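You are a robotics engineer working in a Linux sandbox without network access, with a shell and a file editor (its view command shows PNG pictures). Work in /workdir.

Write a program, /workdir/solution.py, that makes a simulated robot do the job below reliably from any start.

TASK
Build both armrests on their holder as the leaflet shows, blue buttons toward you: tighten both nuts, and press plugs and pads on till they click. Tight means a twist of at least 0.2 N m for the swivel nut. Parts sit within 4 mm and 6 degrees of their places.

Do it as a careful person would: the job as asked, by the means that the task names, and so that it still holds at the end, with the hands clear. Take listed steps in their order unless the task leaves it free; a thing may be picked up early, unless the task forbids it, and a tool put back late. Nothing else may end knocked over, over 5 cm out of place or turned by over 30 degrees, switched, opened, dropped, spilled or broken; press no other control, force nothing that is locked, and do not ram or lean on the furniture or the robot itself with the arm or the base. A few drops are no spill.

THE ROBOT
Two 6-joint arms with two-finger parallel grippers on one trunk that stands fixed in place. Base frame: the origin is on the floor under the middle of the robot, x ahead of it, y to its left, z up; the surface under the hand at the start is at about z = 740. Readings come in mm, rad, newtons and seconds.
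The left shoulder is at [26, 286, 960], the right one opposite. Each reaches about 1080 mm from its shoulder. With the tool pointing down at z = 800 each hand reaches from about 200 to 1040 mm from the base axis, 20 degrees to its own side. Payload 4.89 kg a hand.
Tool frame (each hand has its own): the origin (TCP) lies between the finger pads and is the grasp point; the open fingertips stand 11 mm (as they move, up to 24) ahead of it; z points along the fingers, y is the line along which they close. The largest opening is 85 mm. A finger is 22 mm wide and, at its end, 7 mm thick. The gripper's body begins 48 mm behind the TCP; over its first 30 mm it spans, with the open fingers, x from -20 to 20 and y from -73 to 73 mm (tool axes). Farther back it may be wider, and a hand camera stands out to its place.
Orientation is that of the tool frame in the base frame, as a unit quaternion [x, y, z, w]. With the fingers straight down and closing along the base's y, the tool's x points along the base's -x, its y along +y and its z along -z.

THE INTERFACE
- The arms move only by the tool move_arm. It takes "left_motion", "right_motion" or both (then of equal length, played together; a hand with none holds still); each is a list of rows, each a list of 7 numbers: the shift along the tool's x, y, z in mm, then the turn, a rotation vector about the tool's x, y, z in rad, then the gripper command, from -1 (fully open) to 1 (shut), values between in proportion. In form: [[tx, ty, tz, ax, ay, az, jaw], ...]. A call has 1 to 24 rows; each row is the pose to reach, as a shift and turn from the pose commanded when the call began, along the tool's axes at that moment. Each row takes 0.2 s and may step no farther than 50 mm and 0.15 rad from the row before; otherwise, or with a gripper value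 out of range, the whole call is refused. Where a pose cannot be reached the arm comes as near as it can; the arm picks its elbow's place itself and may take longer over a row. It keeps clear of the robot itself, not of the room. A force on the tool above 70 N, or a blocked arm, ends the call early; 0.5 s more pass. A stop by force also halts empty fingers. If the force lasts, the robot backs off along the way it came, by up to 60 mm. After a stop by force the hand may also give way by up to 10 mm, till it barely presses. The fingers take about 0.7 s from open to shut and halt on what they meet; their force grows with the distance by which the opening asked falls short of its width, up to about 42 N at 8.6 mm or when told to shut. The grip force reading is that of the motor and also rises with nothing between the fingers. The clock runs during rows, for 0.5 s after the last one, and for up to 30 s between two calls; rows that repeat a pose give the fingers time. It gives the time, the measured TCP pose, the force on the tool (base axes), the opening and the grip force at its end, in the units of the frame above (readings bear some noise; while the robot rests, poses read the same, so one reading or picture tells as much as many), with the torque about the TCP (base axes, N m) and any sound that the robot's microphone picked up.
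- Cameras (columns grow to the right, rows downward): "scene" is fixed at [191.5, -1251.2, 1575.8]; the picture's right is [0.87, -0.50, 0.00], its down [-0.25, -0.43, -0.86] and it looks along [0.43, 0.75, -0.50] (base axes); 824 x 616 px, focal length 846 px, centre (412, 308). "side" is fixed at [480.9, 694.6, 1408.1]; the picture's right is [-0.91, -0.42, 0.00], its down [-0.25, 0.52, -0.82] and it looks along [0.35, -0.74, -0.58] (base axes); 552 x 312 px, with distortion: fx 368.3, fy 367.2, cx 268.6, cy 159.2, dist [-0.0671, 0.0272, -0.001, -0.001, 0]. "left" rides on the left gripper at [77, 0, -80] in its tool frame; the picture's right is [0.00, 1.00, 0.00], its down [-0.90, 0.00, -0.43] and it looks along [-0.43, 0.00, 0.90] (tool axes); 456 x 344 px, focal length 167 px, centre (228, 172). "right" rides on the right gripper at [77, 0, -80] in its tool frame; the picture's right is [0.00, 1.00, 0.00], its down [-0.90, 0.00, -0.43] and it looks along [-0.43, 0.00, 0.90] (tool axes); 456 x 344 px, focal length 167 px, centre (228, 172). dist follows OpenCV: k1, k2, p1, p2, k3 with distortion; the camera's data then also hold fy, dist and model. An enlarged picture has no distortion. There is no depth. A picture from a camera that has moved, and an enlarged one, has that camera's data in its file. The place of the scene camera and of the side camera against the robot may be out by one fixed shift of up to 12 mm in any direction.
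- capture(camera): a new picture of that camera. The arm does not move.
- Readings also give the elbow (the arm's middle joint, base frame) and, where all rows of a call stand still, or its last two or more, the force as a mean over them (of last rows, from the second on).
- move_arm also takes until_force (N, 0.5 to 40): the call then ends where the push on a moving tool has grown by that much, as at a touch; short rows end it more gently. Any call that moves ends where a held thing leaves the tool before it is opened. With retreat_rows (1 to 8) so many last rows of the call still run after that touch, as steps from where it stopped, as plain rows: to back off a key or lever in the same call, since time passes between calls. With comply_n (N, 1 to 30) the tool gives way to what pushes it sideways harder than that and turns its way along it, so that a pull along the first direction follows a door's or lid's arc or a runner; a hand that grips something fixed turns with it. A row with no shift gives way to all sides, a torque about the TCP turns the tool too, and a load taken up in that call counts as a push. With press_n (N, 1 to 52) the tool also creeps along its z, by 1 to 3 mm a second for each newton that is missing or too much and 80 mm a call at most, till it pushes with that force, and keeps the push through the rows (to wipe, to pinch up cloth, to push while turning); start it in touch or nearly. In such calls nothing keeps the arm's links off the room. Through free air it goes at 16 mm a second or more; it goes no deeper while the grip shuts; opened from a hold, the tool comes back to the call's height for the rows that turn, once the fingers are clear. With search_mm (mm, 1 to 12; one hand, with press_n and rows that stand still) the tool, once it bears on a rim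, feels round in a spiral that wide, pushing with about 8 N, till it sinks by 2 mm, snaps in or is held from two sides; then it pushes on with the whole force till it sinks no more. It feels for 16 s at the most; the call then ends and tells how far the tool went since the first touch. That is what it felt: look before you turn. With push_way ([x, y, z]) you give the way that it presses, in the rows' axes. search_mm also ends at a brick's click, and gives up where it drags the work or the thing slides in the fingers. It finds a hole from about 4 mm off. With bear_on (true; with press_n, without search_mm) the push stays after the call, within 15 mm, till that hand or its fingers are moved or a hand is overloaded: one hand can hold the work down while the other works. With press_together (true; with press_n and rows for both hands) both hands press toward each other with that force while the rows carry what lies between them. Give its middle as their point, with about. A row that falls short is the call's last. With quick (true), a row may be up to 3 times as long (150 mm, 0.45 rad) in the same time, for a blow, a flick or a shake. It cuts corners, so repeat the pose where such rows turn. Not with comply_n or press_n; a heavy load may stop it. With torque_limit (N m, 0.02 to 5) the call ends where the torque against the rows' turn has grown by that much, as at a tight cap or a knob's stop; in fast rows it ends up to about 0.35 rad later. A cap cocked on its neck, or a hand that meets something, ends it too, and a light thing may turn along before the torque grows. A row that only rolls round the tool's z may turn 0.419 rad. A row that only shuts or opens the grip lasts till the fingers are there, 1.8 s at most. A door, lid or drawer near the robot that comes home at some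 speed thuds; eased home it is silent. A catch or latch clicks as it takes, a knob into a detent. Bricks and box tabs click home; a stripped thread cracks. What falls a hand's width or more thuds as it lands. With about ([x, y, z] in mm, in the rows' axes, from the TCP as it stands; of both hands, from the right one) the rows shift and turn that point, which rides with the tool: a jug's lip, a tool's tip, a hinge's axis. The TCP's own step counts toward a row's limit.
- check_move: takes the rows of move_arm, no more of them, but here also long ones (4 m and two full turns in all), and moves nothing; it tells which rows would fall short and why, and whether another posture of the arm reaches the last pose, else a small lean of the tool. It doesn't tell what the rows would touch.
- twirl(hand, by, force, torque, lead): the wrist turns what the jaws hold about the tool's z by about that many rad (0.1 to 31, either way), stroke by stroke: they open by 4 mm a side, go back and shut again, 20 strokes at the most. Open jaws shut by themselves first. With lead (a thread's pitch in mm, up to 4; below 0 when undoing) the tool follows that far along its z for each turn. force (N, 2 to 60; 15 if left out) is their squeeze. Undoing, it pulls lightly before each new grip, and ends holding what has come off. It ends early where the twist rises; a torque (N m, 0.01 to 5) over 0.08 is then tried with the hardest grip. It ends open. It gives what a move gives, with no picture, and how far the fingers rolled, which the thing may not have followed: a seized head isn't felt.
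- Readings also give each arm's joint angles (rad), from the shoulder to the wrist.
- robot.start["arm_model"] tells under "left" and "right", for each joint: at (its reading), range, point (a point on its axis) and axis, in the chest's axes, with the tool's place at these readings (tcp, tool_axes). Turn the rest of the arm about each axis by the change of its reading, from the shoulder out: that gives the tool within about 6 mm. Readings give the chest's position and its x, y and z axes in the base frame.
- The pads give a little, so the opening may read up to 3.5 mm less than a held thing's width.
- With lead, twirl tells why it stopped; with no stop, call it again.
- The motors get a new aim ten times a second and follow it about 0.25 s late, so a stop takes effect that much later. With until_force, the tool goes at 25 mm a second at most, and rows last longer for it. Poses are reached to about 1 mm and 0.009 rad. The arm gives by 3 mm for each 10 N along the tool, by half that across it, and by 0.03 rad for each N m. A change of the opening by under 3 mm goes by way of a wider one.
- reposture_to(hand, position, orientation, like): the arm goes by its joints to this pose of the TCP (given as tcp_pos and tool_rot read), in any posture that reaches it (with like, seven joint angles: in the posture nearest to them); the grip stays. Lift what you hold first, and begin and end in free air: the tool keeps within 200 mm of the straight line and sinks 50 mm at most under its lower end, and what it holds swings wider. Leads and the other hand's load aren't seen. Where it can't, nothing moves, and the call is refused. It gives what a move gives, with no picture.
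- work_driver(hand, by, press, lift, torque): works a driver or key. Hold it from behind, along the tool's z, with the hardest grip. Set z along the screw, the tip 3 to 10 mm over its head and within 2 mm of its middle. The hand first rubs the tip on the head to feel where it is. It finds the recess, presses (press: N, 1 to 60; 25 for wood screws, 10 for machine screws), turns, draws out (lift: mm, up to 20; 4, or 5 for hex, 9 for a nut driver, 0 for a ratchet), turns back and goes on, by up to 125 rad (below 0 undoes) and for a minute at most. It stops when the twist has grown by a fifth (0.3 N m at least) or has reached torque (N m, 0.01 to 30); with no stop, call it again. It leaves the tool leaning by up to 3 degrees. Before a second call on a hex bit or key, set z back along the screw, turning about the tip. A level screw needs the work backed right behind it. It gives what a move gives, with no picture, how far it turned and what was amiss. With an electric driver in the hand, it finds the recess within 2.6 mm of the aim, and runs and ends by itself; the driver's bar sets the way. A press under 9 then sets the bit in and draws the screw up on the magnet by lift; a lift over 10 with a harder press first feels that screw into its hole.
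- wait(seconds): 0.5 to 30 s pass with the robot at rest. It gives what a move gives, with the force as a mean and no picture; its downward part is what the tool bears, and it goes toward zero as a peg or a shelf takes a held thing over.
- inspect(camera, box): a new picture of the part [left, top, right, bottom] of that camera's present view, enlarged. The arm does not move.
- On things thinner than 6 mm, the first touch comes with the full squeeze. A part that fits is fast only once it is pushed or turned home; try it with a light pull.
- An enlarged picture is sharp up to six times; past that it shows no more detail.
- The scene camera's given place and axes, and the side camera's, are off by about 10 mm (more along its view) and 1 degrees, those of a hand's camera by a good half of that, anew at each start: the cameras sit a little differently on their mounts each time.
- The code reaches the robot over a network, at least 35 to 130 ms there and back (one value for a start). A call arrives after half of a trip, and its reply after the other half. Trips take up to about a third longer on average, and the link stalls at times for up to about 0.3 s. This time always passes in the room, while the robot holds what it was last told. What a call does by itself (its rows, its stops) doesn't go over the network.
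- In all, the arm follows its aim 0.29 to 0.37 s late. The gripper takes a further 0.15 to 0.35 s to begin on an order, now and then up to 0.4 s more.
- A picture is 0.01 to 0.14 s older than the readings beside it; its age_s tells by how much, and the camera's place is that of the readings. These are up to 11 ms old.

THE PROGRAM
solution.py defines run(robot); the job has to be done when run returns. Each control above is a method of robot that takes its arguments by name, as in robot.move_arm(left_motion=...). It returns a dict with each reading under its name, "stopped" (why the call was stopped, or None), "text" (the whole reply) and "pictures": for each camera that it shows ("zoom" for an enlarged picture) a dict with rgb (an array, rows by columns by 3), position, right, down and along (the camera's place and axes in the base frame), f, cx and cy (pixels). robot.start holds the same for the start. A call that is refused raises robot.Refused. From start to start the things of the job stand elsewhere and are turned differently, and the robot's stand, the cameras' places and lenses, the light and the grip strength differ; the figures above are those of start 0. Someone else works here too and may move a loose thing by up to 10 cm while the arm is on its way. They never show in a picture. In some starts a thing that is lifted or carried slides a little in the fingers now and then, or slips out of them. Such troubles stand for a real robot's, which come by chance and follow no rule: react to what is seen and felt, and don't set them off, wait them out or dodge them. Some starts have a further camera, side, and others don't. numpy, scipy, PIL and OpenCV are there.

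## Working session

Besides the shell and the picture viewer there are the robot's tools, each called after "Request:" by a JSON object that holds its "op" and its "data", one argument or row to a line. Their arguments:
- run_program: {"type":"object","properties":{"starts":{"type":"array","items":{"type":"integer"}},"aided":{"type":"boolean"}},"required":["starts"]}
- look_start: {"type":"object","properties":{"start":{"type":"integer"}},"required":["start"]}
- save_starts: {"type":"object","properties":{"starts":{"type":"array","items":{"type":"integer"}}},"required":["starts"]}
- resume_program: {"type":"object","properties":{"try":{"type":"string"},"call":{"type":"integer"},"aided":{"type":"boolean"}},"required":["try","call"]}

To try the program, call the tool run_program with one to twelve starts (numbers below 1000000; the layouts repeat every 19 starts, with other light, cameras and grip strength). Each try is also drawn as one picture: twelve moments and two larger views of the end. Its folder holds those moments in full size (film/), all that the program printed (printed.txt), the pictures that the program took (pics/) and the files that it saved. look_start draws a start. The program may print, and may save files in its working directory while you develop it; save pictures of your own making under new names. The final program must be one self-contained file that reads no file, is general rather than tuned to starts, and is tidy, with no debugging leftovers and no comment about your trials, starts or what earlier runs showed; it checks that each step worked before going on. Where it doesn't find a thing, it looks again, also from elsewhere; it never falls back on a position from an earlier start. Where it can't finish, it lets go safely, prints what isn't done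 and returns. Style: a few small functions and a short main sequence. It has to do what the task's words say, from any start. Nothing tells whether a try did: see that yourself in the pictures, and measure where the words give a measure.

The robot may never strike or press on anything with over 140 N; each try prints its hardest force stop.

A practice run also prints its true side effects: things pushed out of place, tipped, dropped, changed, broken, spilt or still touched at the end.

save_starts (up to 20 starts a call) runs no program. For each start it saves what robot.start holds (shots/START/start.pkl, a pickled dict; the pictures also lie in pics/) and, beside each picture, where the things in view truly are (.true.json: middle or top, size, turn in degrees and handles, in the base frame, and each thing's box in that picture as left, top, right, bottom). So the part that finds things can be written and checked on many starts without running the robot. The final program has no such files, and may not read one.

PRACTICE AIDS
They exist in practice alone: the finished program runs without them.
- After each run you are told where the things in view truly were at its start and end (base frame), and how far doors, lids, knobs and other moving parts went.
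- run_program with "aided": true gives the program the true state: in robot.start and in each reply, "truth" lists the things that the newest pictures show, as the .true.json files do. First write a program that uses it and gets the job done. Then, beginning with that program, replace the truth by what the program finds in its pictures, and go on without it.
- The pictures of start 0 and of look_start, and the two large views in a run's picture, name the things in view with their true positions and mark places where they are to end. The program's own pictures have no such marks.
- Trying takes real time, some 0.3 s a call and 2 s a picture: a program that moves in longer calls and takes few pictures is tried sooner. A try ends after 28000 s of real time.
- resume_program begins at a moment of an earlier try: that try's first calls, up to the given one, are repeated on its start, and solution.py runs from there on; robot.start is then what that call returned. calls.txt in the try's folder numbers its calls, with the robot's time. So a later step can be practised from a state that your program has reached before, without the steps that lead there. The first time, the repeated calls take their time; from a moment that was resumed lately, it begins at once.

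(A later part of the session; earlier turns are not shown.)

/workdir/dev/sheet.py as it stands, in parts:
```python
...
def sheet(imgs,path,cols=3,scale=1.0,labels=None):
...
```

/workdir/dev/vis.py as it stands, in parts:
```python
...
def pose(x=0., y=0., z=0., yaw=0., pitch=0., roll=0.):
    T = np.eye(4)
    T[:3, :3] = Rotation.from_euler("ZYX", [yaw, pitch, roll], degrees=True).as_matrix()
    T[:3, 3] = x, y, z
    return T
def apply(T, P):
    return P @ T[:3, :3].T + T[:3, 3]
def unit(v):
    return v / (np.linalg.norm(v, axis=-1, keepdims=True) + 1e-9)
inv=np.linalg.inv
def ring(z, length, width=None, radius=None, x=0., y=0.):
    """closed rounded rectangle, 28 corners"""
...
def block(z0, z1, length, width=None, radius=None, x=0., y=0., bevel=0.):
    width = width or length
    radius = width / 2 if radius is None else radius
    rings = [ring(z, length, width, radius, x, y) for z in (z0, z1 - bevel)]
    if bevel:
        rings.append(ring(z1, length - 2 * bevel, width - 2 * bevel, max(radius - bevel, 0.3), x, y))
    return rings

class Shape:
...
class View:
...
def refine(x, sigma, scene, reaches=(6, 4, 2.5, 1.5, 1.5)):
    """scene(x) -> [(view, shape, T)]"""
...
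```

```bash
cd /workdir; cat solution.py; cat dev/shapefit.py; cat dev/cal1.py; cat dev/sheet.py; ls -la runs/006_start0 runs/006_start0/pics | head -80
```

```text
import time, pickle
import numpy as np
from scipy.spatial.transform import Rotation as Rot
class Arm:
    def __init__(s, robot, hand):
        s.robot, s.hand = robot, hand
        s.take(robot.start); s.jaw=-1
    def take(s, r):
        s.r=r
        s.p=np.array(r[s.hand+'_tcp_pos']); s.R=Rot.from_quat(r[s.hand+'_tool_rot']).as_matrix()
        return r
    def rows(s,p,R,jaw,step=45):
        d=s.R.T@(np.array(p)-s.p); w=Rot.from_matrix(s.R.T@R).as_rotvec()
        n=int(max(1,np.ceil(np.linalg.norm(d)/step),np.ceil(np.linalg.norm(w)/0.14)))
        return [[*(d*k/n),*(w*k/n),jaw] for k in range(1,n+1)]
    def go(s,p,R=None,jaw=None,step=45,**kw):
        if R is None: R=s.R
        if jaw is not None: s.jaw=jaw
        while True:
            rows=s.rows(p,R,s.jaw,step)
            r=s.take(s.robot.move_arm(**{s.hand+'_motion':[[float(v) for v in x] for x in rows[:24]]},**kw))
            if len(rows)<=24 or r['stopped']: return r
def down(yaw,tilt=0):
    return (Rot.from_euler('z',yaw,degrees=True)*Rot.from_euler('y',180-tilt,degrees=True)).as_matrix()
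CAM=np.array([77.,0,-80])
def project(pic,P):
    d=np.asarray(P,float)-pic['position']
    z=d@pic['along']
    return np.stack([pic['cx']+pic['f']*(d@pic['right'])/z,pic['cy']+pic['f']*(d@pic['down'])/z],-1)
def campic(a):
    s,c=0.4312,0.9022
    return dict(position=a.p+a.R@CAM,right=a.R@[0,1,0],down=a.R@[-c,0,-s],along=a.R@[-s,0,c],f=167.1,cx=228,cy=172)
def zoom(a,P,k):
    u,v=project(campic(a),P); w,h=228/k,172/k
    u=np.clip(u,w,456-w); v=np.clip(v,h,344-h)
    return a.robot.inspect(camera=a.hand,box=[float(u-w),float(v-h),float(u+w),float(v+h)])['pictures']['zoom']
def view(a,P,dist,yaw,tilt,off,k):
    """off: angle between tool z and the sight line"""
    R=down(yaw,tilt); o=np.radians(off)
    cam=np.array(P)-dist*(R@[-np.sin(o),0,np.cos(o)])
    p=cam-R@CAM
    a.go(p,R)
    return zoom(a,P,k)
def view2(a,P,dist,yaw,tilt,off,k):
    R=down(yaw,tilt); o=np.radians(off)
    cam=np.array(P)-dist*(R@[-np.sin(o),0,np.cos(o)])
    a.go(cam-R@CAM,R); p0=a.p
    a.take(a.robot.wait(seconds=0.5)); print(P,yaw,tilt,off,a.p-p0,a.p-(cam-R@CAM))
    return zoom(a,P,k)
def run(robot):
    a=Arm(robot,'right'); b=Arm(robot,'left')
    out={}
    H=[800,-160,752]
    for i,(yaw,tilt,off,d) in enumerate([(0,0,10,260),(60,0,10,260),(120,0,20,260),(0,20,20,260),(-60,0,20,260),(-120,0,10,260),(-60,-15,0,260),(0,0,30,330),(0,-10,40,260),(0,25,-5,260)]):
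        out['holder',i]=view2(a,H,d,yaw,tilt,off,1.6)
        if i==9:
            out['holder','raw']=robot.capture(camera='right')['pictures']['right']
            out['holder','z4']=zoom(a,[800,-108,752],4)
    for name,P,k in [('pegs',[800,-108,758],5),('plug',[708,-128,752],4),('spacer',[682,-310,746],6),('nut',[762,-333,748],6),('collar',[744,-409,750],3.5),('disc',[839,-464,746],4.5),('plate',[895,-370,750],1.8),('latch',[929,-498,755],5),('pad',[910,-180,760],1.3)]:
        for i,(yaw,tilt,off) in enumerate([(0,0,0),(0,0,28),(0,35,35)]):
            out[name,i]=view2(a,P,190,yaw,tilt,off,k)
    a.go([750,-450,1000],down(0))
    for i,(yaw,tilt,off,d) in enumerate([(0,0,0,220),(0,0,28,220),(-40,35,28,260)]):
        out['sleeve',i]=view2(a,[856,-697,850],d,yaw,tilt,off,2)
    a.go([700,-450,1000],down(0))
    out['sleeve',3]=view2(a,[856,-697,820],300,-75,50,25,2.2)
    out['column',0]=view2(a,[1006,-614,800],300,-35,50,25,3)
    a.go([850,-560,1000],down(0))
    out['column',1]=view2(a,[1020,-595,800],260,0,25,0,2.2)
    a.go([650,-200,1050],down(0))
    out['leaflet',0]=view2(a,[1080,-160,860],420,0,25,25,1.3)
    out['leaflet',1]=view2(a,[1080,-160,860],520,35,25,25,1.5)
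    # look at the left hand
    a.go([560,-200,1050],down(0))
    b.go([600,150,950],down(0))
    out['hand',0]=view2(a,[600,150,1050],380,90,65,25,1.2); out['handpose',0]=(b.p,b.R)
    b.go([600,150,950],down(90),jaw=0.5)
    out['hand',1]=zoom(a,[600,150,1050],1.2); out['handpose',1]=(b.p,b.R)
    b.go([600,150,950],down(90),jaw=-1); robot.wait(seconds=1)
    out['hand',2]=zoom(a,[600,150,1000],2); out['handpose',2]=(b.p,b.R)
    pickle.dump(out,open('views.pkl','wb'))
import sys; sys.path.insert(0,'/workdir/dev')
import pickle,time; from sheet import sheet; from vis import *
V=pickle.load(open('/workdir/runs/006_start0/views.pkl','rb'))
V5=pickle.load(open('/workdir/runs/005_start0/views.pkl','rb'))
m1=np.load('/workdir/dev/m1r.npy')
def shapefit(name,build,q0,fixed,views,T0,xs=(3,3,0,3),reaches=(8,5,3,2,1.5,1.5),sig=0.5):
    names=list(q0); nq=len(names); counts=Shape(*build(**q0)).counts
    def scene(x):
        sh=Shape(*build(**dict(zip(names,x[:nq]))),counts=counts)
        return [(v,sh,T0@pose(*x[nq:])) for v in views]
    x0=np.r_[[q0[n] for n in names],np.zeros(len(xs))]
    x,s=refine(x0,[0]*nq+list(xs),scene,(12,8,5,3)); print(name,'pose',x[nq:],s)
    x,s=refine(x,[0 if n in fixed else sig for n in names]+list(xs),scene,reaches)
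    print('  ',{n:round(float(a),2) for n,a in zip(names,x)},x[nq:],round(s,3))
    for v,sh,T in scene(x):
        y,s=refine(np.zeros(4),[3,3,0,xs[3]],lambda y:[(v,sh,T@pose(*y))],(3,2,1.5)); print('      ',y,round(s,2))
    return [draw(v,sh,T,1.5) for v,sh,T in scene(x)]
def vs(name,n=3,extra=()): return [View(V[name,i],m1) for i in range(n)]+[View(p,m1) for p in extra]
Z=739.7
ims=[]
which=sys.argv[1:]
if 'a' in which:
  ims+=shapefit('plug',lambda L,W,r,z0,h,b,sl,sw:([block(z0,h,L,W,r,bevel=b),block(0,z0,sl,sw,1)],[]),dict(L=45,W=23,r=4,z0=11,h=21,b=2.5,sl=34,sw=14),[],vs('plug'),pose(707.5,-129,Z,24))
  ims+=shapefit('collar',lambda L,W,r,h,b,il,iw:([block(0,h,L,W,r,bevel=b)],[ring(h,il,iw,0.1)]),dict(L=58,W=34,r=10,h=16,b=0.7,il=43,iw=21),[],vs('collar'),pose(744,-409,Z,158))
  ims+=shapefit('latch',lambda L,r,h,b,H,d,pb:([block(0,h,L,L,r,bevel=b),block(h,H,d,bevel=pb)],[]),dict(L=16,r=1.2,h=19,b=0.7,H=27,d=8,pb=2),[],vs('latch'),pose(929,-498,Z,20))
  ims+=shapefit('nut',lambda D,z0,h,b,d,hd,bd:([block(z0,h,D,bevel=b),block(0,z0,d)],[ring(h,hd),ring(h,bd)]),dict(D=25,z0=3.5,h=14,b=1,d=18,hd=9,bd=12),[],vs('nut'),pose(761.5,-333.5,Z,0),(3,3,0,0))
  sheet(ims,'/workdir/pics/a.png',3)
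if 'b' in which:
  ims=[]
  ims+=shapefit('spacer',lambda D,h,b,hd:([block(0,h,D,bevel=b)],[ring(h,hd)]),dict(D=22,h=8,b=0.7,hd=10),[],vs('spacer'),pose(682,-310,Z,0),(3,3,0,0))
  ims+=shapefit('disc',lambda D,h,b,hd:([block(0,h,D,bevel=b)],[ring(h,hd)]),dict(D=40,h=8,b=0.7,hd=9.5),[],vs('disc'),pose(839,-464,Z,0),(3,3,0,0))
  ims+=shapefit('plate',lambda L,W,r,h,b,hd,hx,px,pd,H,pb:([block(0,h,L,W,r,bevel=b)]+[block(h,H,pd,x=x,bevel=pb) for x in (-px,px)],[ring(h,hd,x=x) for x in (-hx,0,hx)]),dict(L=150,W=48,r=16,h=8,b=0.7,hd=8.8,hx=37,px=60,pd=10,H=19,pb=2),[],vs('plate'),pose(895,-370,Z,13))
  ims+=shapefit('pad',lambda L,W,r,h,H,b:([[ring(0,L,W,r),ring(h,L,W,r),ring(h+(H-h)*.7,L-2*b*.3,W-2*b*.3,r-b*.3),ring(H,L-2*b,W-2*b,r-b)]],[]),dict(L=210,W=58,r=27,h=24,H=32,b=8),[],vs('pad',3,[V['holder',i] for i in (0,3,4,7)]+[V['pegs',2]]),pose(910.5,-180,Z,112),sig=2)[:6]
  sheet(ims,'/workdir/pics/b.png',3,0.9)
if 'c' in which:
  ims=[]
  ims+=shapefit('sleeve',lambda l,w,r,z1,z2,h,L,W,R,b,H,pw,px,sd:([block(0,z1,l,w,r),[ring(z1,l,w,r),ring(z2,L,W,R),ring(h-b,L,W,R),ring(h,L-2*b,W-2*b,R-b)],block(h,H,sd,bevel=1)],[ring(h,pw,pw,0.1,x=-px)]),dict(l=60,w=36,r=10,z1=78,z2=112,h=122,L=104,W=46,R=14,b=1,H=162,pw=17.4,px=37,sd=8),[],vs('sleeve',4,[V5['sleeve',1],V5['sleeve',2]]),pose(856,-696.5,Z,144),sig=1.5)
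  ims+=shapefit('column',lambda L,W,r,y0,h,b,l,w,tr,H,tb,il,iw,h1,h2,hd:([block(0,h,L,W,r,y=-y0,bevel=b),block(h,H,l,w,tr,bevel=tb)],[ring(H,il,iw,0.1),ring(h,hd,y=-h1),ring(h,hd,y=-h2)]),dict(L=50,W=91,r=7,y0=27,h=8,b=0.8,l=42,w=20,tr=3.5,H=112,tb=1.5,il=35,iw=15,h1=30,h2=58,hd=8.8),[],vs('column',2,[V5['column',i] for i in range(3)]+[V['sleeve',2]]),pose(1006,-613.5,Z,-36)@pose(0,27),sig=1)
  sheet(ims,'/workdir/pics/c.png',3)
import sys; sys.path.insert(0,'/workdir/dev')
import pickle,time; from sheet import sheet; from vis import *
V=pickle.load(open('/workdir/runs/006_start0/views.pkl','rb'))
keys=[('holder',i) for i in list(range(10))]+[('nut',0),('nut',1),('nut',2),('plug',1),('plug',2),('spacer',2),('pad',0),('pad',1)]
views=[View(V[k]) for k in keys]
H=pose(800.15,-160.3,740); m0=np.load('/workdir/dev/m0r.npy')
obs=[]
for k,v in zip(keys,views):
    v.T=v.given@m0
    for j,(x,y) in enumerate([(-39,-117),(-39,117),(39,117),(39,-117)]):
        T=H@pose(x,y,12); u=v.project(np.zeros(3),T)
        if not(15<u[0]<440 and 15<u[1]<330): continue
        best=max((refine(np.zeros(2),[2,2],Shape([],[ring(0,d)]),lambda p:[(v,T@pose(*p))],(2.5,1.5,1))+(d,) for d in (8,8.4,8.8,9.2)),key=lambda a:a[1])
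        obs.append((v,j,v.project(np.zeros(3),T@pose(*best[0])),k)); print(k,j,best)
for free_f in (0,1):
    def res(x):
        out=[]
        for v,j,u,k in obs:
            v.T=v.given@m0@pose(*x[:6]); v.f=V[k]['f']*(1+free_f*x[18]/100); P=x[6:18].reshape(4,3)[j]
            out+=list((v.project(P)-u)*apply(inv(v.T),P)[2]/v.f)
        return np.array(out)
    S=apply(H,np.array([(-39,-117,12),(-39,117,12),(39,117,12),(39,-117,12.)]))
    r=least_squares(res,np.r_[np.zeros(6),S.ravel(),0],loss='soft_l1',f_scale=0.2)
    print(r.x[:6],r.x[18],'\n',r.x[6:18].reshape(4,3),np.median(np.abs(r.fun)))
    if not free_f: np.save('/workdir/dev/m1r.npy',m0@pose(*r.x[:6]))
    print(r.fun.reshape(-1,2).T)
import numpy as np, cv2
def sheet(imgs,path,cols=3,scale=1.0,labels=None):
    h=max(i.shape[0] for i in imgs); w=max(i.shape[1] for i in imgs)
    rows=(len(imgs)+cols-1)//cols
    S=np.zeros((rows*h,cols*w,3),np.uint8)
    for k,i in enumerate(imgs):
        y,x=(k//cols)*h,(k%cols)*w
        S[y:y+i.shape[0],x:x+i.shape[1]]=i if i.ndim==3 else i[...,None]
        if labels: cv2.putText(S,str(labels[k]),(x+4,y+16),0,0.5,(255,0,255),1,cv2.LINE_AA)
    if scale!=1: S=cv2.resize(S,None,fx=scale,fy=scale,interpolation=cv2.INTER_AREA if scale<1 else cv2.INTER_CUBIC)
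    cv2.imwrite(path,S[...,::-1])
runs/006_start0:
total 24296
drwxr-xr-x 4 agent agent     4096 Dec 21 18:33 .
drwxr-xr-x 6 agent agent     4096 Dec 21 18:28 ..
-rw-r--r-- 1 agent agent     2719 Jan  1  1970 calls.txt
drwxr-xr-x 2 agent agent     4096 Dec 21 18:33 film
-rw-r--r-- 1 agent agent  1290837 Jan  1  1970 film.png
drwxr-xr-x 2 agent agent     4096 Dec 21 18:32 pics
-rw-r--r-- 1 agent agent     3408 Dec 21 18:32 printed.txt
-rw-r--r-- 1 agent agent     4126 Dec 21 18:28 solution.py
-rw-r--r-- 1 agent agent 23548742 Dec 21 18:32 views.pkl

runs/006_start0/pics:
total 10308
drwxr-xr-x 2 agent agent   4096 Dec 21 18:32 .
drwxr-xr-x 4 agent agent   4096 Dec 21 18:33 ..
-rw-r--r-- 1 agent agent    192 Jan  1  1970 000_left.json
-rw-r--r-- 1 agent agent 187877 Jan  1  1970 000_left.png
-rw-r--r-- 1 agent agent    193 Jan  1  1970 000_right.json
-rw-r--r-- 1 agent agent 196871 Jan  1  1970 000_right.png
-rw-r--r-- 1 agent agent    195 Jan  1  1970 000_scene.json
-rw-r--r-- 1 agent agent 620966 Jan  1  1970 000_scene.png
-rw-r--r-- 1 agent agent    274 Jan  1  1970 000_side.json
-rw-r--r-- 1 agent agent 218141 Jan  1  1970 000_side.png
-rw-r--r-- 1 agent agent    195 Jan  1  1970 003_zoom.json
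-rw-r--r-- 1 agent agent 189956 Jan  1  1970 003_zoom.png
-rw-r--r-- 1 agent agent    195 Jan  1  1970 007_zoom.json
-rw-r--r-- 1 agent agent 197821 Jan  1  1970 007_zoom.png
-rw-r--r-- 1 agent agent    199 Jan  1  1970 010_zoom.json
-rw-r--r-- 1 agent agent 189157 Jan  1  1970 010_zoom.png
-rw-r--r-- 1 agent agent    193 Jan  1  1970 014_zoom.json
-rw-r--r-- 1 agent agent 199791 Jan  1  1970 014_zoom.png
-rw-r--r-- 1 agent agent    196 Jan  1  1970 017_zoom.json
-rw-r--r-- 1 agent agent 194500 Jan  1  1970 017_zoom.png
-rw-r--r-- 1 agent agent    200 Jan  1  1970 021_zoom.json
-rw-r--r-- 1 agent agent 194261 Jan  1  1970 021_zoom.png
-rw-r--r-- 1 agent agent    197 Jan  1  1970 024_zoom.json
-rw-r--r-- 1 agent agent 189372 Jan  1  1970 024_zoom.png
-rw-r--r-- 1 agent agent    191 Jan  1  1970 028_zoom.json
-rw-r--r-- 1 agent agent 198926 Jan  1  1970 028_zoom.png
-rw-r--r-- 1 agent agent    193 Jan  1  1970 031_zoom.json
-rw-r--r-- 1 agent agent 191009 Jan  1  1970 031_zoom.png
-rw-r--r-- 1 agent agent    192 Jan  1  1970 035_zoom.json
-rw-r--r-- 1 agent agent 197655 Jan  1  1970 035_zoom.png
-rw-r--r-- 1 agent agent    194 Jan  1  1970 036_right.json
-rw-r--r-- 1 agent agent 211719 Jan  1  1970 036_right.png
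-rw-r--r-- 1 agent agent    193 Jan  1  1970 037_zoom.json
-rw-r--r-- 1 agent agent 166654 Jan  1  1970 037_zoom.png
-rw-r--r-- 1 agent agent    192 Jan  1  1970 040_zoom.json
-rw-r--r-- 1 agent agent 157550 Jan  1  1970 040_zoom.png
-rw-r--r-- 1 agent agent    191 Jan  1  1970 044_zoom.json
-rw-r--r-- 1 agent agent 162139 Jan  1  1970 044_zoom.png
-rw-r--r-- 1 agent agent    192 Jan  1  1970 047_zoom.json
-rw-r--r-- 1 agent agent 170172 Jan  1  1970 047_zoom.png
-rw-r--r-- 1 agent agent    192 Jan  1  1970 051_zoom.json
-rw-r--r-- 1 agent agent 161591 Jan  1  1970 051_zoom.png
-rw-r--r-- 1 agent agent    192 Jan  1  1970 054_zoom.json
-rw-r--r-- 1 agent agent 161434 Jan  1  1970 054_zoom.png
-rw-r--r-- 1 agent agent    191 Jan  1  1970 058_zoom.json
-rw-r--r-- 1 agent agent 173723 Jan  1  1970 058_zoom.png
-rw-r--r-- 1 agent agent    194 Jan  1  1970 061_zoom.json
-rw-r--r-- 1 agent agent 163488 Jan  1  1970 061_zoom.png
-rw-r--r-- 1 agent agent    196 Jan  1  1970 065_zoom.json
-rw-r--r-- 1 agent agent 161257 Jan  1  1970 065_zoom.png
-rw-r--r-- 1 agent agent    191 Jan  1  1970 068_zoom.json
-rw-r--r-- 1 agent agent 168663 Jan  1  1970 068_zoom.png
-rw-r--r-- 1 agent agent    196 Jan  1  1970 072_zoom.json
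-rw-r--r-- 1 agent agent 171177 Jan  1  1970 072_zoom.png
-rw-r--r-- 1 agent agent    194 Jan  1  1970 075_zoom.json
-rw-r--r-- 1 agent agent 168111 Jan  1  1970 075_zoom.png
-rw-r--r-- 1 agent agent    189 Jan  1  1970 079_zoom.json
-rw-r--r-- 1 agent agent 180464 Jan  1  1970 079_zoom.png
-rw-r--r-- 1 agent agent    190 Jan  1  1970 082_zoom.json
-rw-r--r-- 1 agent agent 170592 Jan  1  1970 082_zoom.png
-rw-r--r-- 1 agent agent    193 Jan  1  1970 086_zoom.json
-rw-r--r-- 1 agent agent 173869 Jan  1  1970 086_zoom.png
-rw-r--r-- 1 agent agent    191 Jan  1  1970 089_zoom.json
-rw-r--r-- 1 agent agent 178718 Jan  1  1970 089_zoom.png
-rw-r--r-- 1 agent agent    193 Jan  1  1970 093_zoom.json
-rw-r--r-- 1 agent agent 163955 Jan  1  1970 093_zoom.png
```

View /workdir/start0/pics/000_scene.png

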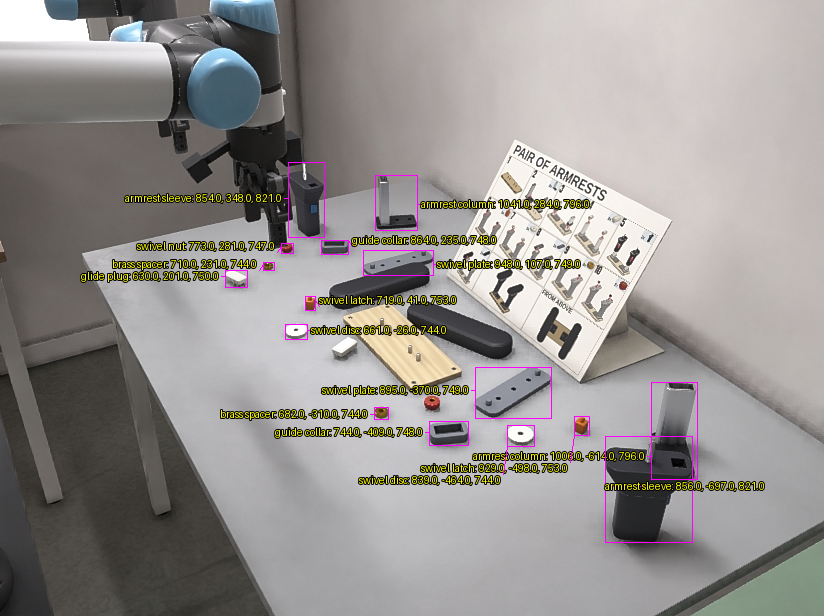

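```bash
cd /workdir; export OMP_NUM_THREADS=1 OPENBLAS_NUM_THREADS=1; python -c "
import pickle,sys; sys.path.insert(0,'dev')
from sheet import sheet
V=pickle.load(open('runs/006_start0/views.pkl','rb'))
sheet([V[k]['rgb'] for k in [('leaflet',0),('leaflet',1),('holder','raw'),('holder',0),('sleeve',2),('sleeve',3),('column',0),('hand',0),('hand',2)]],'pics/a.png',3)
import json
for f in ['scene']:
    for t in json.load(open('shots/0/pics/000_scene.true.json')): print(t)
" 2>&1 | cut -c1-260; ls shots/0 shots/0/pics; cat dev/lay.py
```

```text
time_s
things
shots/0:
pics
start.pkl

shots/0/pics:
000_left.json
000_left.png
000_left.true.json
000_right.json
000_right.png
000_right.true.json
000_scene.json
000_scene.png
000_scene.true.json
000_side.json
000_side.png
000_side.true.json
import sys; sys.path.insert(0,'/workdir/dev')
import pickle; from sheet import sheet; from cam import *
ims=[]
for i in range(19):
    s=pickle.load(open(f'/workdir/shots/{i}/start.pkl','rb'))
    out=[]
    for cam in ('scene','side'):
        v=View(s['pictures'][cam])
        o=v.ortho((800,-80),748,(700,500),2.5,-90)
        hsv=cv2.cvtColor(o,cv2.COLOR_RGB2HSV)
        m=((hsv[...,0]>12)&(hsv[...,0]<30)&(hsv[...,1]>55)&(hsv[...,1]<150)&(hsv[...,2]>110)).astype(np.uint8)
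        m=cv2.morphologyEx(m,cv2.MORPH_OPEN,np.ones((7,7)))
        cs,_=cv2.findContours(m,0,1)
        if cs:
            (cx,cy),(w,h),a=cv2.minAreaRect(max(cs,key=cv2.contourArea))
            out.append((round(800+500-cy*2.5),round(-80+700-cx*2.5),round(w*2.5),round(h*2.5),round(a)))
        if cam=='scene':
            for hy in (420,-420):
                cv2.circle(o,(int((620-hy)/2.5),int((1300-60)/2.5)),int(920/2.5),(255,0,0),1)
            ims.append(o)
    print(i,out)
sheet(ims,'/workdir/pics/a.png',4,0.85,list(range(19)))
```

View /workdir/pics/a.png

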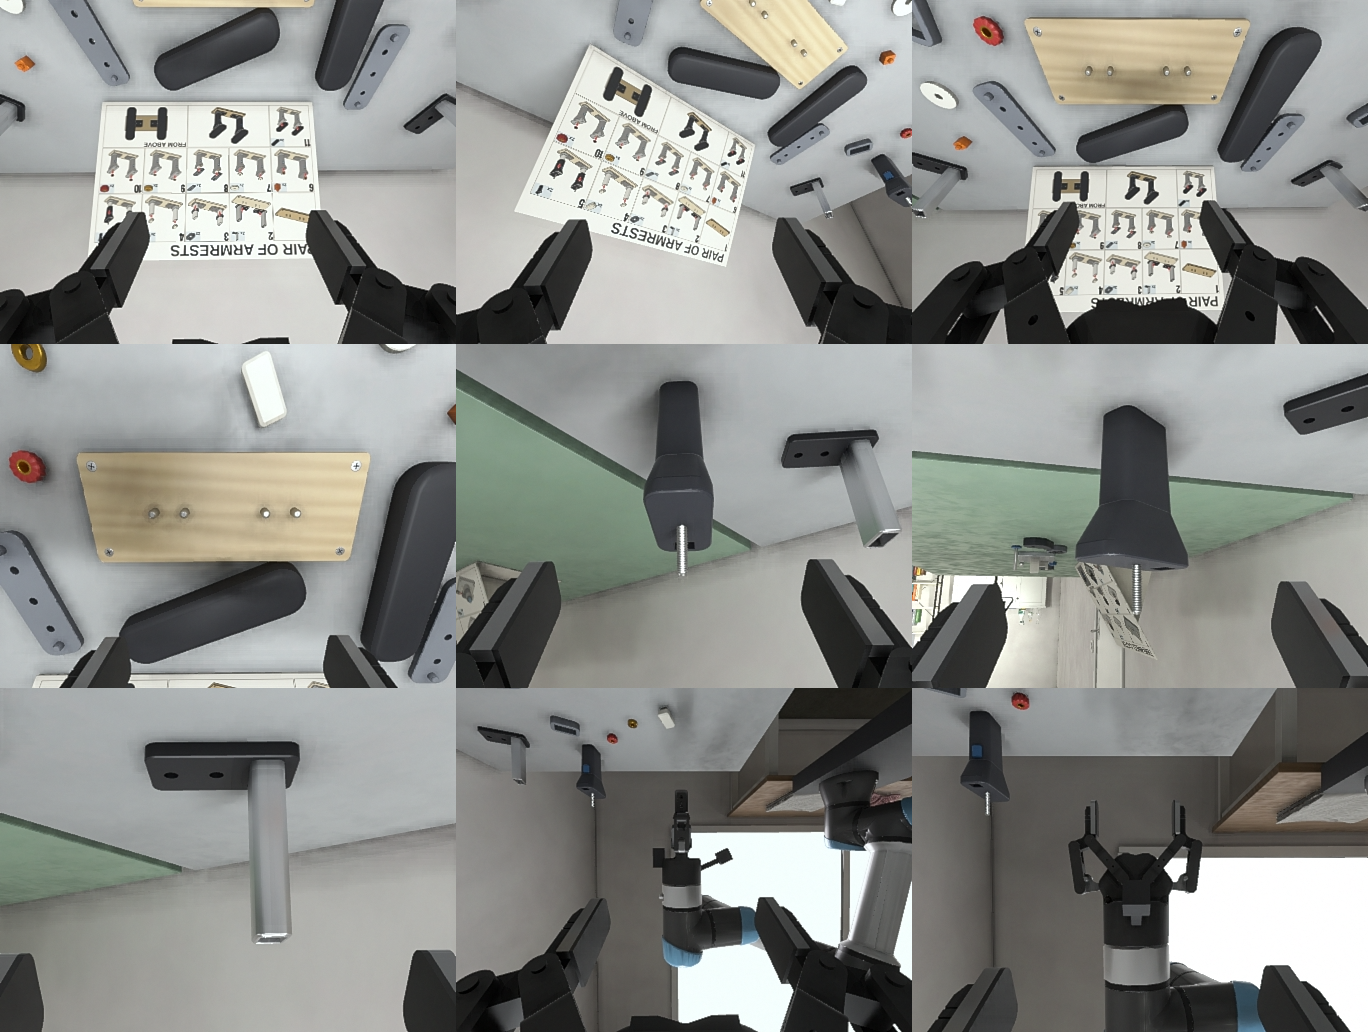

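```bash
cd /workdir; python -c "
import json,pickle
T=json.load(open('shots/0/pics/000_scene.true.json'))
for t in T['things']: print(t)
s=pickle.load(open('shots/0/start.pkl','rb'))
print(s.keys()); print(s['arm_model'])
" | cut -c1-3000
```

```text
{'name': 'armrest column', 'centre': [1041.0, 284.0, 796.0], 'size': [91.0, 50.0, 112.0], 'yaw': 158.0, 'tilt': 0, 'foot_top_z': [740.0, 852.0], 'box': [375, 175, 417, 230]}
{'name': 'guide collar', 'centre': [864.0, 235.0, 748.0], 'size': [34.0, 58.0, 16.0], 'yaw': 62.0, 'tilt': 0, 'foot_top_z': [740.0, 756.0], 'box': [321, 240, 348, 254]}
{'name': 'armrest sleeve', 'centre': [854.0, 348.0, 821.0], 'size': [46.0, 104.0, 162.0], 'yaw': 2.0, 'tilt': 0, 'foot_top_z': [740.0, 902.0], 'box': [288, 162, 324, 237]}
{'name': 'swivel latch', 'centre': [719.0, 41.0, 753.0], 'size': [16.0, 16.0, 27.0], 'yaw': 51.0, 'tilt': 0, 'foot_top_z': [740.0, 767.0], 'box': [305, 296, 315, 310]}
{'name': 'swivel disc', 'centre': [661.0, -26.0, 744.0], 'size': [40.0, 40.0, 8.0], 'yaw': 126.0, 'tilt': 0, 'foot_top_z': [740.0, 748.0], 'box': [285, 324, 307, 339]}
{'name': 'swivel plate', 'centre': [948.0, 107.0, 749.0], 'size': [48.0, 150.0, 19.0], 'yaw': -91.0, 'tilt': 0, 'foot_top_z': [740.0, 759.0], 'box': [363, 250, 433, 275]}
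{'name': 'brass spacer', 'centre': [710.0, 231.0, 744.0], 'size': [22.0, 22.0, 8.0], 'yaw': -167.0, 'tilt': 0, 'foot_top_z': [740.0, 748.0], 'box': [263, 262, 274, 270]}
{'name': 'armrest column', 'centre': [1006.0, -614.0, 796.0], 'size': [91.0, 50.0, 112.0], 'yaw': 54.0, 'tilt': 0, 'foot_top_z': [740.0, 852.0], 'box': [651, 382, 697, 479]}
{'name': 'guide collar', 'centre': [744.0, -409.0, 748.0], 'size': [34.0, 58.0, 16.0], 'yaw': 68.0, 'tilt': 0, 'foot_top_z': [740.0, 756.0], 'box': [429, 421, 468, 445]}
{'name': 'armrest sleeve', 'centre': [856.0, -697.0, 821.0], 'size': [46.0, 104.0, 162.0], 'yaw': 54.0, 'tilt': 0, 'foot_top_z': [740.0, 902.0], 'box': [605, 436, 692, 542]}
{'name': 'swivel latch', 'centre': [929.0, -498.0, 753.0], 'size': [16.0, 16.0, 27.0], 'yaw': 110.0, 'tilt': 0, 'foot_top_z': [740.0, 767.0], 'box': [574, 416, 589, 435]}
{'name': 'swivel disc', 'centre': [839.0, -464.0, 744.0], 'size': [40.0, 40.0, 8.0], 'yaw': -144.0, 'tilt': 0, 'foot_top_z': [740.0, 748.0], 'box': [507, 425, 534, 446]}
{'name': 'swivel plate', 'centre': [895.0, -370.0, 749.0], 'size': [48.0, 150.0, 19.0], 'yaw': 103.0, 'tilt': 0, 'foot_top_z': [740.0, 759.0], 'box': [475, 367, 551, 418]}
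{'name': 'brass spacer', 'centre': [682.0, -310.0, 744.0], 'size': [22.0, 22.0, 8.0], 'yaw': 3.0, 'tilt': 0, 'foot_top_z': [740.0, 748.0], 'box': [374, 407, 388, 419]}
{'name': 'glide plug', 'centre': [630.0, 201.0, 750.0], 'size': [23.0, 45.0, 21.0], 'yaw': -161.0, 'tilt': 0, 'foot_top_z': [740.0, 761.0], 'box': [225, 270, 247, 287]}
{'name': 'swivel nut', 'centre': [773.0, 281.0, 747.0], 'size': [26.0, 26.0, 14.0], 'yaw': -164.0, 'tilt': 0, 'foot_top_z': [740.0, 754.0], 'box': [281, 243, 293, 253]}
dict_keys(['stopped', 'text', 't', 'left_tcp_pos', 'left_tool_rot', 'left_ft_force', 'left_ft_torque', 'left_grip_width', 'left_finger_force', 'left_joint angles', 'left_elbow', 'right_tcp_pos', 'right_tool_rot', 'right_ft_force', 'right_ft_torque', 'right_grip_width', 'right_finger_force', 'right_joint angles', 'right_elbow', 'chest position', 'chest axes', 'pictures', 'arm_model'])
{'left': {'at': [0.24627, 0.09233, 0.0, 1.65492, 1.74777, 1.57045, 0.24609], 'range': [[-2.96706, 2.96706], [-1.65806, 1.95477], [0.0, 0.0], [0.03491, 2.86234], [-1.15192, 4.76475], [-2.96706, 2.96706], [-3.05433, 3.05433]], 'point': [[60.0, 420.0, 0.0], [26.4, 286.2, 0.0], [26.4, 286.2, 0.0], [96.3, 403.6, 423.2], [470.6, 309.6, 354.3], [439.6, 186.4, 354.3], [536.6, 162.0, 254.4]], 'axis': [[0.0, 0.0, -1.0], [0.2438, 0.9698, 0.0], [0.0, 0.0, 0.0], [0.2438, 0.9698, 0.0], [-0.2438, -0.9698, 0.0], [0.9698, -0.2438, 0.0003], [-0.0003, 0.0004, 1.0]], 'slides': [False, False, False, False, False, False, False], 'tcp': [536.7, 161.9, 112.3], 'tool_axes': [[-1.0, 0.0002, -0.0003], [0.0002, 1.0, -0.0004], [0.0003, -0.0004, -1.0]]}, 'right': {'at': [0.06545, 0.00628, 0.0, 1.72543, 1.73172, 1.5708, 0.06597], 'range': [[-2.96706, 2.96706], [-1.65806, 1.95477], [0.0, 0.0], [0.03491, 2.86234], [-1.15192, 4.76475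], [-2.96706, 2.96706], [-3.05433, 3.05433]], 'point': [[60.0, -420.0, 0.0], [51.0, -282.3, 0.0], [51.0, -282.3, 0.0], [62.2, -412.8, 425.0], [448.3, -387.5, 362.2], [440.0, -260.8, 362.2], [539.8, -254.3, 262.2]], 'axis': [[0.0, 0.0, 1.0], [-0.0654, 0.9979, 0.0], [0.0, 0.0, 0.0], [-0.0654, 0.9979, 0.0], [0.0654, -0.9979, 0.0], [-0.9979, -0.0654, 0.0001], [-0.0001, 0.0, -1.0]], 'slides': [False, False, False, False, False, False, False], 'tcp': [539.8, -254.3, 120.1], 'tool_axes': [[-1.0, 0.0005, 0.0001], [0.0005, 1.0, 0.0], [-0.0001, 0.0, -1.0]]}}
```

```bash
mkdir -p /workdir/src && cd /workdir/src && sed -e '/^np.set_print/d' ../dev/vis.py > v0.py && cat > m0.py <<'EOF'

import pickle
TABLE=739.7
SHAPES = dict(
    holder=Shape([block(0,12,100,254,6)]+[block(12,26,8,y=y,bevel=2) for y in (-65,-37,37,65)],[ring(12,8.2,x=x,y=y) for x in (-39,39) for y in (-116,116)]),
    column=Shape([block(0,8.5,50,91,7,y=-26.6),block(8.5,112,40,20,3.3,bevel=2)],[ring(112,34,14,.1),ring(8.5,9.1,y=-30),ring(8.5,9.1,y=-58)]),
    collar=Shape([block(0,15.5,58,34,10)],[ring(15.5,43.1,21.3,.1)]),
    plug=Shape([block(9.4,21,45,23,4,bevel=2.9),block(0,9.4,33.9,13.8,1)]),
    sleeve=Shape([block(0,76,57.6,35.7,10),[ring(76,57.6,35.7,10),ring(112.4,103.5,45.8,14),ring(122.3,103.5,45.8,14)],block(122.3,162,8,bevel=1)],[ring(122.3,17.4,17.4,.1,x=-37.4)]),
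    latch=Shape([block(0,18.7,16,16,1.6),block(18.7,27,8,bevel=2)]),
    disc=Shape([block(0,7.3,40)],[ring(7.3,8.8)]),
    plate=Shape([block(0,9.5,150,48,15.3)]+[block(9.5,19,10,x=x,bevel=1.6) for x in (-60,60)],[ring(9.5,8.8,x=x) for x in (-37,0,37)]),
    spacer=Shape([block(0,7.6,22,bevel=.6)],[ring(7.6,10.4)]),
    nut=Shape([block(4.1,13.8,25.8,bevel=1.35),block(0,4.1,18.4)],[ring(13.8,8.5),ring(13.8,12.1)]),
    pad=Shape([[ring(0,214,57,24),ring(18.5,214,57,24),ring(26,209,52,21.6),ring(29.5,198,41,16)]]),
)
CAMERA=np.array([[0,-.9022,-.4312,77],[1,0,0,0],[0,-.4312,.9022,-80],[0,0,0,1]])
def tip(w): return np.sqrt(57.5**2-(w/2-5.5)**2)-33
def twist(T): return np.r_[T[:3,3],Rotation.from_matrix(T[:3,:3]).as_rotvec()]
def untwist(v):
    T=np.eye(4); T[:3,:3]=Rotation.from_rotvec(v[3:]).as_matrix(); T[:3,3]=v[:3]; return T
def six(T): return np.r_[T[:3,3],Rotation.from_matrix(T[:3,:3]).as_euler('ZYX',degrees=True)]
def up(T,z): return pose(z=z)@T
def ik(side,T):
    a=T[:3,2]; W=T[:3,3]-242*a-[60,420*side,960]
    phi=np.arctan2(W[1],W[0])+np.arcsin(134*side/np.hypot(*W[:2]))
    n=np.array([-np.sin(phi),np.cos(phi),0]); b=unit(np.cross(a,n))
    return 817-np.linalg.norm(W-100*b+134*side*n), np.degrees(np.arctan2(T[:3,1]@b,-T[:3,0]@b))
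class Arm:
    def __init__(s,robot,hand):
        s.robot,s.hand,s.side=robot,hand,1 if hand=='left' else -1
        s.read(robot.start); s.jaw=-1 if robot.start[hand+'_finger_force']<5 else 1; s.mount=np.eye(4)
        if s.jaw<0: s.jaw=max(-1,1-2*s.width/85)
    def read(s,r):
        s.r=r; s.T=np.eye(4); s.T[:3,3]=r[s.hand+'_tcp_pos']; s.T[:3,:3]=Rotation.from_quat(r[s.hand+'_tool_rot']).as_matrix()
        s.width=r[s.hand+'_grip_width']; s.force=np.array(r[s.hand+'_ft_force']); return r
    def call(s,rows,**kw):
        return s.read(s.robot.move_arm(**{s.hand+'_motion':[[float(v) for v in r]+[float(s.jaw)] for r in rows]},**kw))
    def go(s,*goals,step=48,rest=0,**kw):
        path=[];A=s.T
        for B in goals:
            v=twist(inv(A)@B); n=int(max(1,np.ceil(np.linalg.norm(v[:3])/step),np.ceil(np.linalg.norm(v[3:])/.14)))
            path+=[A@untwist(v*k/n) for k in range(1,n+1)]; A=B
        path+=path[-1:]*rest; A=s.T
        for k in range(0,len(path),20):
            r=s.call([twist(inv(A)@T) for T in path[k:k+20]],**kw); A=path[min(k+19,len(path)-1)]
            if r['stopped']: break
        return r
    def grip(s,w):
        s.jaw=np.clip(1-2*w/85,-1,1); return s.call([np.zeros(6)])
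    def zoom(s,P,radius):
        q=apply(inv(s.T@CAMERA),np.asarray(P,float)); u,v=[228,172]+167.1*q[:2]/q[2]
        h=np.clip(167.1*radius*np.linalg.norm(q)/q[2]**2,29,172); w=h*228/172
        u=np.clip(u,w,456-w); v=np.clip(v,h,344-h)
        pic=s.robot.inspect(camera=s.hand,box=[float(u-w),float(v-h),float(u+w),float(v+h)])['pictures']['zoom']
        PICS.append(dict(pic,tool=s.T,width=s.width)); return View(pic,s.mount)
    def say(s,tag,goal=None):
        r=s.r; print(f"{r['t']:.1f}",tag,'err' if goal is not None else 'at',six(s.T@inv(goal)@pose(*goal[:3,3]))-np.r_[goal[:3,3],0,0,0] if goal is not None else s.T[:3,3],'F',s.force,'w',s.width,r[s.hand+'_finger_force'],r['stopped'] or '',[l for l in r['text'].split('\n') if not l.startswith(('left_','right_','t:','chest'))])
PICS=[]
np.set_printoptions(precision=1,suppress=True,linewidth=170)
GRIP=dict(column=(20,74),collar=(34,3),plug=(23,9),sleeve=(45.8,98),latch=(16,12),disc=(40,1.5),plate=(48,1.5),spacer=(22,1.5),nut=(25.8,4),pad=(57,4))
RAD=dict(column=90,collar=45,plug=35,sleeve=100,latch=25,disc=30,plate=90,spacer=22,nut=24,pad=120)
def grasp(name,lean=0,flip=0):
    w,zt=GRIP[name]
    return pose(z=zt+11*abs(np.sin(np.radians(lean))),yaw=flip)@pose(pitch=180-lean)@pose(z=-tip(w))
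def fit(a,name,T,sig=(3,3,0,3),reaches=(12,8,5,3,2,1.5),tag=''):
    sh=SHAPES[name]; v=a.zoom(apply(T,(sh.P.min(0)+sh.P.max(0))/2),RAD[name])
    x,sc=refine(np.zeros(len(sig)),sig,lambda x:[(v,sh,T@pose(*x))],reaches)
    print('  fit',name,tag,x,round(sc,2),six(T@pose(*x))); PICS[-1].update(name=name,T=T@pose(*x),T0=T,tag=tag)
    return T@pose(*x)
def pick(a,name,T,lean=0,flip=0,hover=70,safe=1000):
    G=grasp(name,lean,flip); w=GRIP[name][0]; a.jaw=-1
    H=up(T@G,hover)
    def hi(T):
        T=T.copy(); T[2,3]=max(safe,T[2,3])
        while ik(a.side,T)[0]<5: T[:2,3]-=5*unit(T[:2,3]-[60,420*a.side])
        return T
    print(name,'ik',ik(a.side,H),ik(a.side,T@G))
    mid=hi(H); 
    a.go(hi(a.T),mid,H,rest=2); a.say('hover',H)
    T=fit(a,name,T,(3,3,0,0 if name in('disc','spacer','nut') else 3))
    a.jaw=1-2*min(85,w+20)/85
    a.go(up(T@G,12),step=30); a.say('near',up(T@G,12))
    a.go(T@G); a.say('at',T@G)
    held=inv(a.T)@T
    a.grip(0); a.say('grip',T@G)
    a.go(up(a.T,50),rest=2); a.say('lift')
    T2=fit(a,name,a.T@held,(2,2,.5,0 if name in('disc','spacer','nut') else 2,1,1),(8,5,3,2,1.5),'held')
    return inv(a.T)@T2,hi
def line_up(a,goal,hi):
    H=up(goal,25); print('ik',ik(a.side,H))
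    a.go(hi(a.T),hi(H),H); a.say('over',H)
    for h in (10,4,1):
        a.go(up(goal,h)); a.say('over',up(goal,h))
def run(robot):
    try: main(robot)
    finally: pickle.dump(PICS,open('pics.pkl','wb'))
EOF
python - <<'EOF'
import numpy as np
np.set_printoptions(precision=6,suppress=True)
print('MOUNT=np.array(%s)'%np.load('/workdir/dev/m1r.npy').round(6).tolist(),file=open('/workdir/src/m0.py','a'))
EOF
cat > t1.py <<'EOF'
ST=pose(800.15,-255.3,TABLE+12,0)
def main(robot):
    a=Arm(robot,'right'); a.mount=MOUNT; b=Arm(robot,'left')
    b.go(pose(450,520,1060,0,180))
    # table touch
    a.jaw=1; a.go(pose(560,-450,1000,0,180),pose(560,-450,780,0,180)); a.say('x')
    a.go(pose(560,-450,755,0,180),step=3,until_force=4); a.say('touch')
    a.go(up(a.T,20)); a.grip(45); a.go(up(a.T,-30),step=3,until_force=4); a.say('touch')
    a.go(up(a.T,50))
    T=pose(1006,-613.5,TABLE,-36)@pose(0,27)
    held,hi=pick(a,'column',T,20,0,60)
    goal=ST@pose(yaw=180)
    print(six(held))
EOF
cat v0.py m0.py t1.py > ../solution.py; cd ..; python -c "
from solution import *
T=pose(1006,-613.5,TABLE,-36)@pose(0,27)
for lean in (0,10,20,30):
  for flip in (0,180):
    G=grasp('column',lean,flip); print(lean,flip,ik(-1,T@G),ik(-1,up(T@G,60)),ik(-1,ST@pose(yaw=180)@G))
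print(ik(1,pose(536.7,161.7,1072,0,180)),ik(-1,pose(539.9,-254.6,1080,0,180)))
"
```

```text
0 0 (np.float64(-59.09529317050044), np.float64(17.99876667230868)) (np.float64(-69.31021647419198), np.float64(17.99876667230868)) (np.float64(157.33451930085823), np.float64(-177.6336804192391))
0 180 (np.float64(-59.09529317050044), np.float64(-162.00123332769132)) (np.float64(-69.31021647419198), np.float64(-162.00123332769132)) (np.float64(157.33451930085823), np.float64(2.366319580760895))
10 0 (np.float64(-16.589472479534265), np.float64(18.616966696016604)) (np.float64(-25.996555512214854), np.float64(18.616966696016604)) (np.float64(107.824006793933), np.float64(-177.8055706147983))
10 180 (np.float64(-104.28504960899556), np.float64(-163.05720700878354)) (np.float64(-114.93669475358615), np.float64(-163.05720700878354)) (np.float64(204.5749192535319), np.float64(2.4842689666319093))
20 0 (np.float64(22.10906661502213), np.float64(18.713840695906203)) (np.float64(14.19785499993884), np.float64(18.713840695906203)) (np.float64(58.46314440279957), np.float64(-178.01819241021576))
20 180 (np.float64(-150.1315870627709), np.float64(-164.47660478062318)) (np.float64(-160.66302006727312), np.float64(-164.47660478062318)) (np.float64(248.4195983590505), np.float64(2.5326418136750766))
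30 0 (np.float64(55.10487951834318), np.float64(18.199339953086167)) (np.float64(49.42884008336944), np.float64(18.199339953086167)) (np.float64(10.648213708720164), np.float64(-178.26090745825442))
30 180 (np.float64(-195.2923949765136), np.float64(-166.1944293411688)) (np.float64(-205.22488926677477), np.float64(-166.1944293411688)) (np.float64(286.590014137072), np.float64(2.4942152289702926))
(np.float64(263.6020639773527), np.float64(-14.142173505159203)) (np.float64(285.182568184872), np.float64(3.710086578636145))
```

```bash
cd /workdir/src && cat > t1.py <<'EOF'
ST=pose(800.15,-255.3,TABLE+12,0)
def leave(a,name,w=None,h=60):
    a.grip(w or min(85,GRIP[name][0]+16)); a.say('open'); a.go(up(a.T,h),rest=2); a.say('left')
def main(robot):
    a=Arm(robot,'right'); a.mount=MOUNT; b=Arm(robot,'left')
    b.go(pose(450,520,1060,0,180))
    a.jaw=1; a.go(pose(560,-450,1000,0,180),pose(560,-450,780,0,180)); a.say('x')
    a.go(pose(560,-450,755,0,180),step=3,until_force=4); a.say('touch')
    a.go(up(a.T,20)); a.grip(45); a.go(up(a.T,-30),step=3,until_force=4); a.say('touch')
    a.go(up(a.T,50))
    T=pose(1006,-613.5,TABLE,-36)@pose(0,27)
    held,hi=pick(a,'column',T,-20,180,60)
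    goal=ST@pose(yaw=180)@inv(held)
    line_up(a,up(goal,15),hi)
    a.go(up(goal,-2),step=3,until_force=10); a.say('in',goal)
    leave(a,'column')
    C=fit(a,'column',ST@pose(yaw=180),(2,2,2,2))
    held,hi=pick(a,'collar',pose(744,-409,TABLE,158-180))
    goal=ST@pose(z=112)@inv(held)
    line_up(a,goal,hi)
    a.go(up(goal,-62),step=5,until_force=10); a.say('in',goal)
    leave(a,'collar',h=90)
    fit(a,'collar',ST@pose(z=8.5),(2,2,2,2))
    held,hi=pick(a,'plug',pose(708.3,-128.8,TABLE,24))
    goal=ST@pose(z=112)@inv(held)
    line_up(a,goal,hi)
    for k in range(1,9):
        a.go(up(goal,-2*k),step=2,until_force=30); a.say('in',goal)
    leave(a,'plug')
    fit(a,'plug',ST@pose(z=102.6),(2,2,2,2))
EOF
cat v0.py m0.py t1.py > ../solution.py
```

```text
(no output)
```

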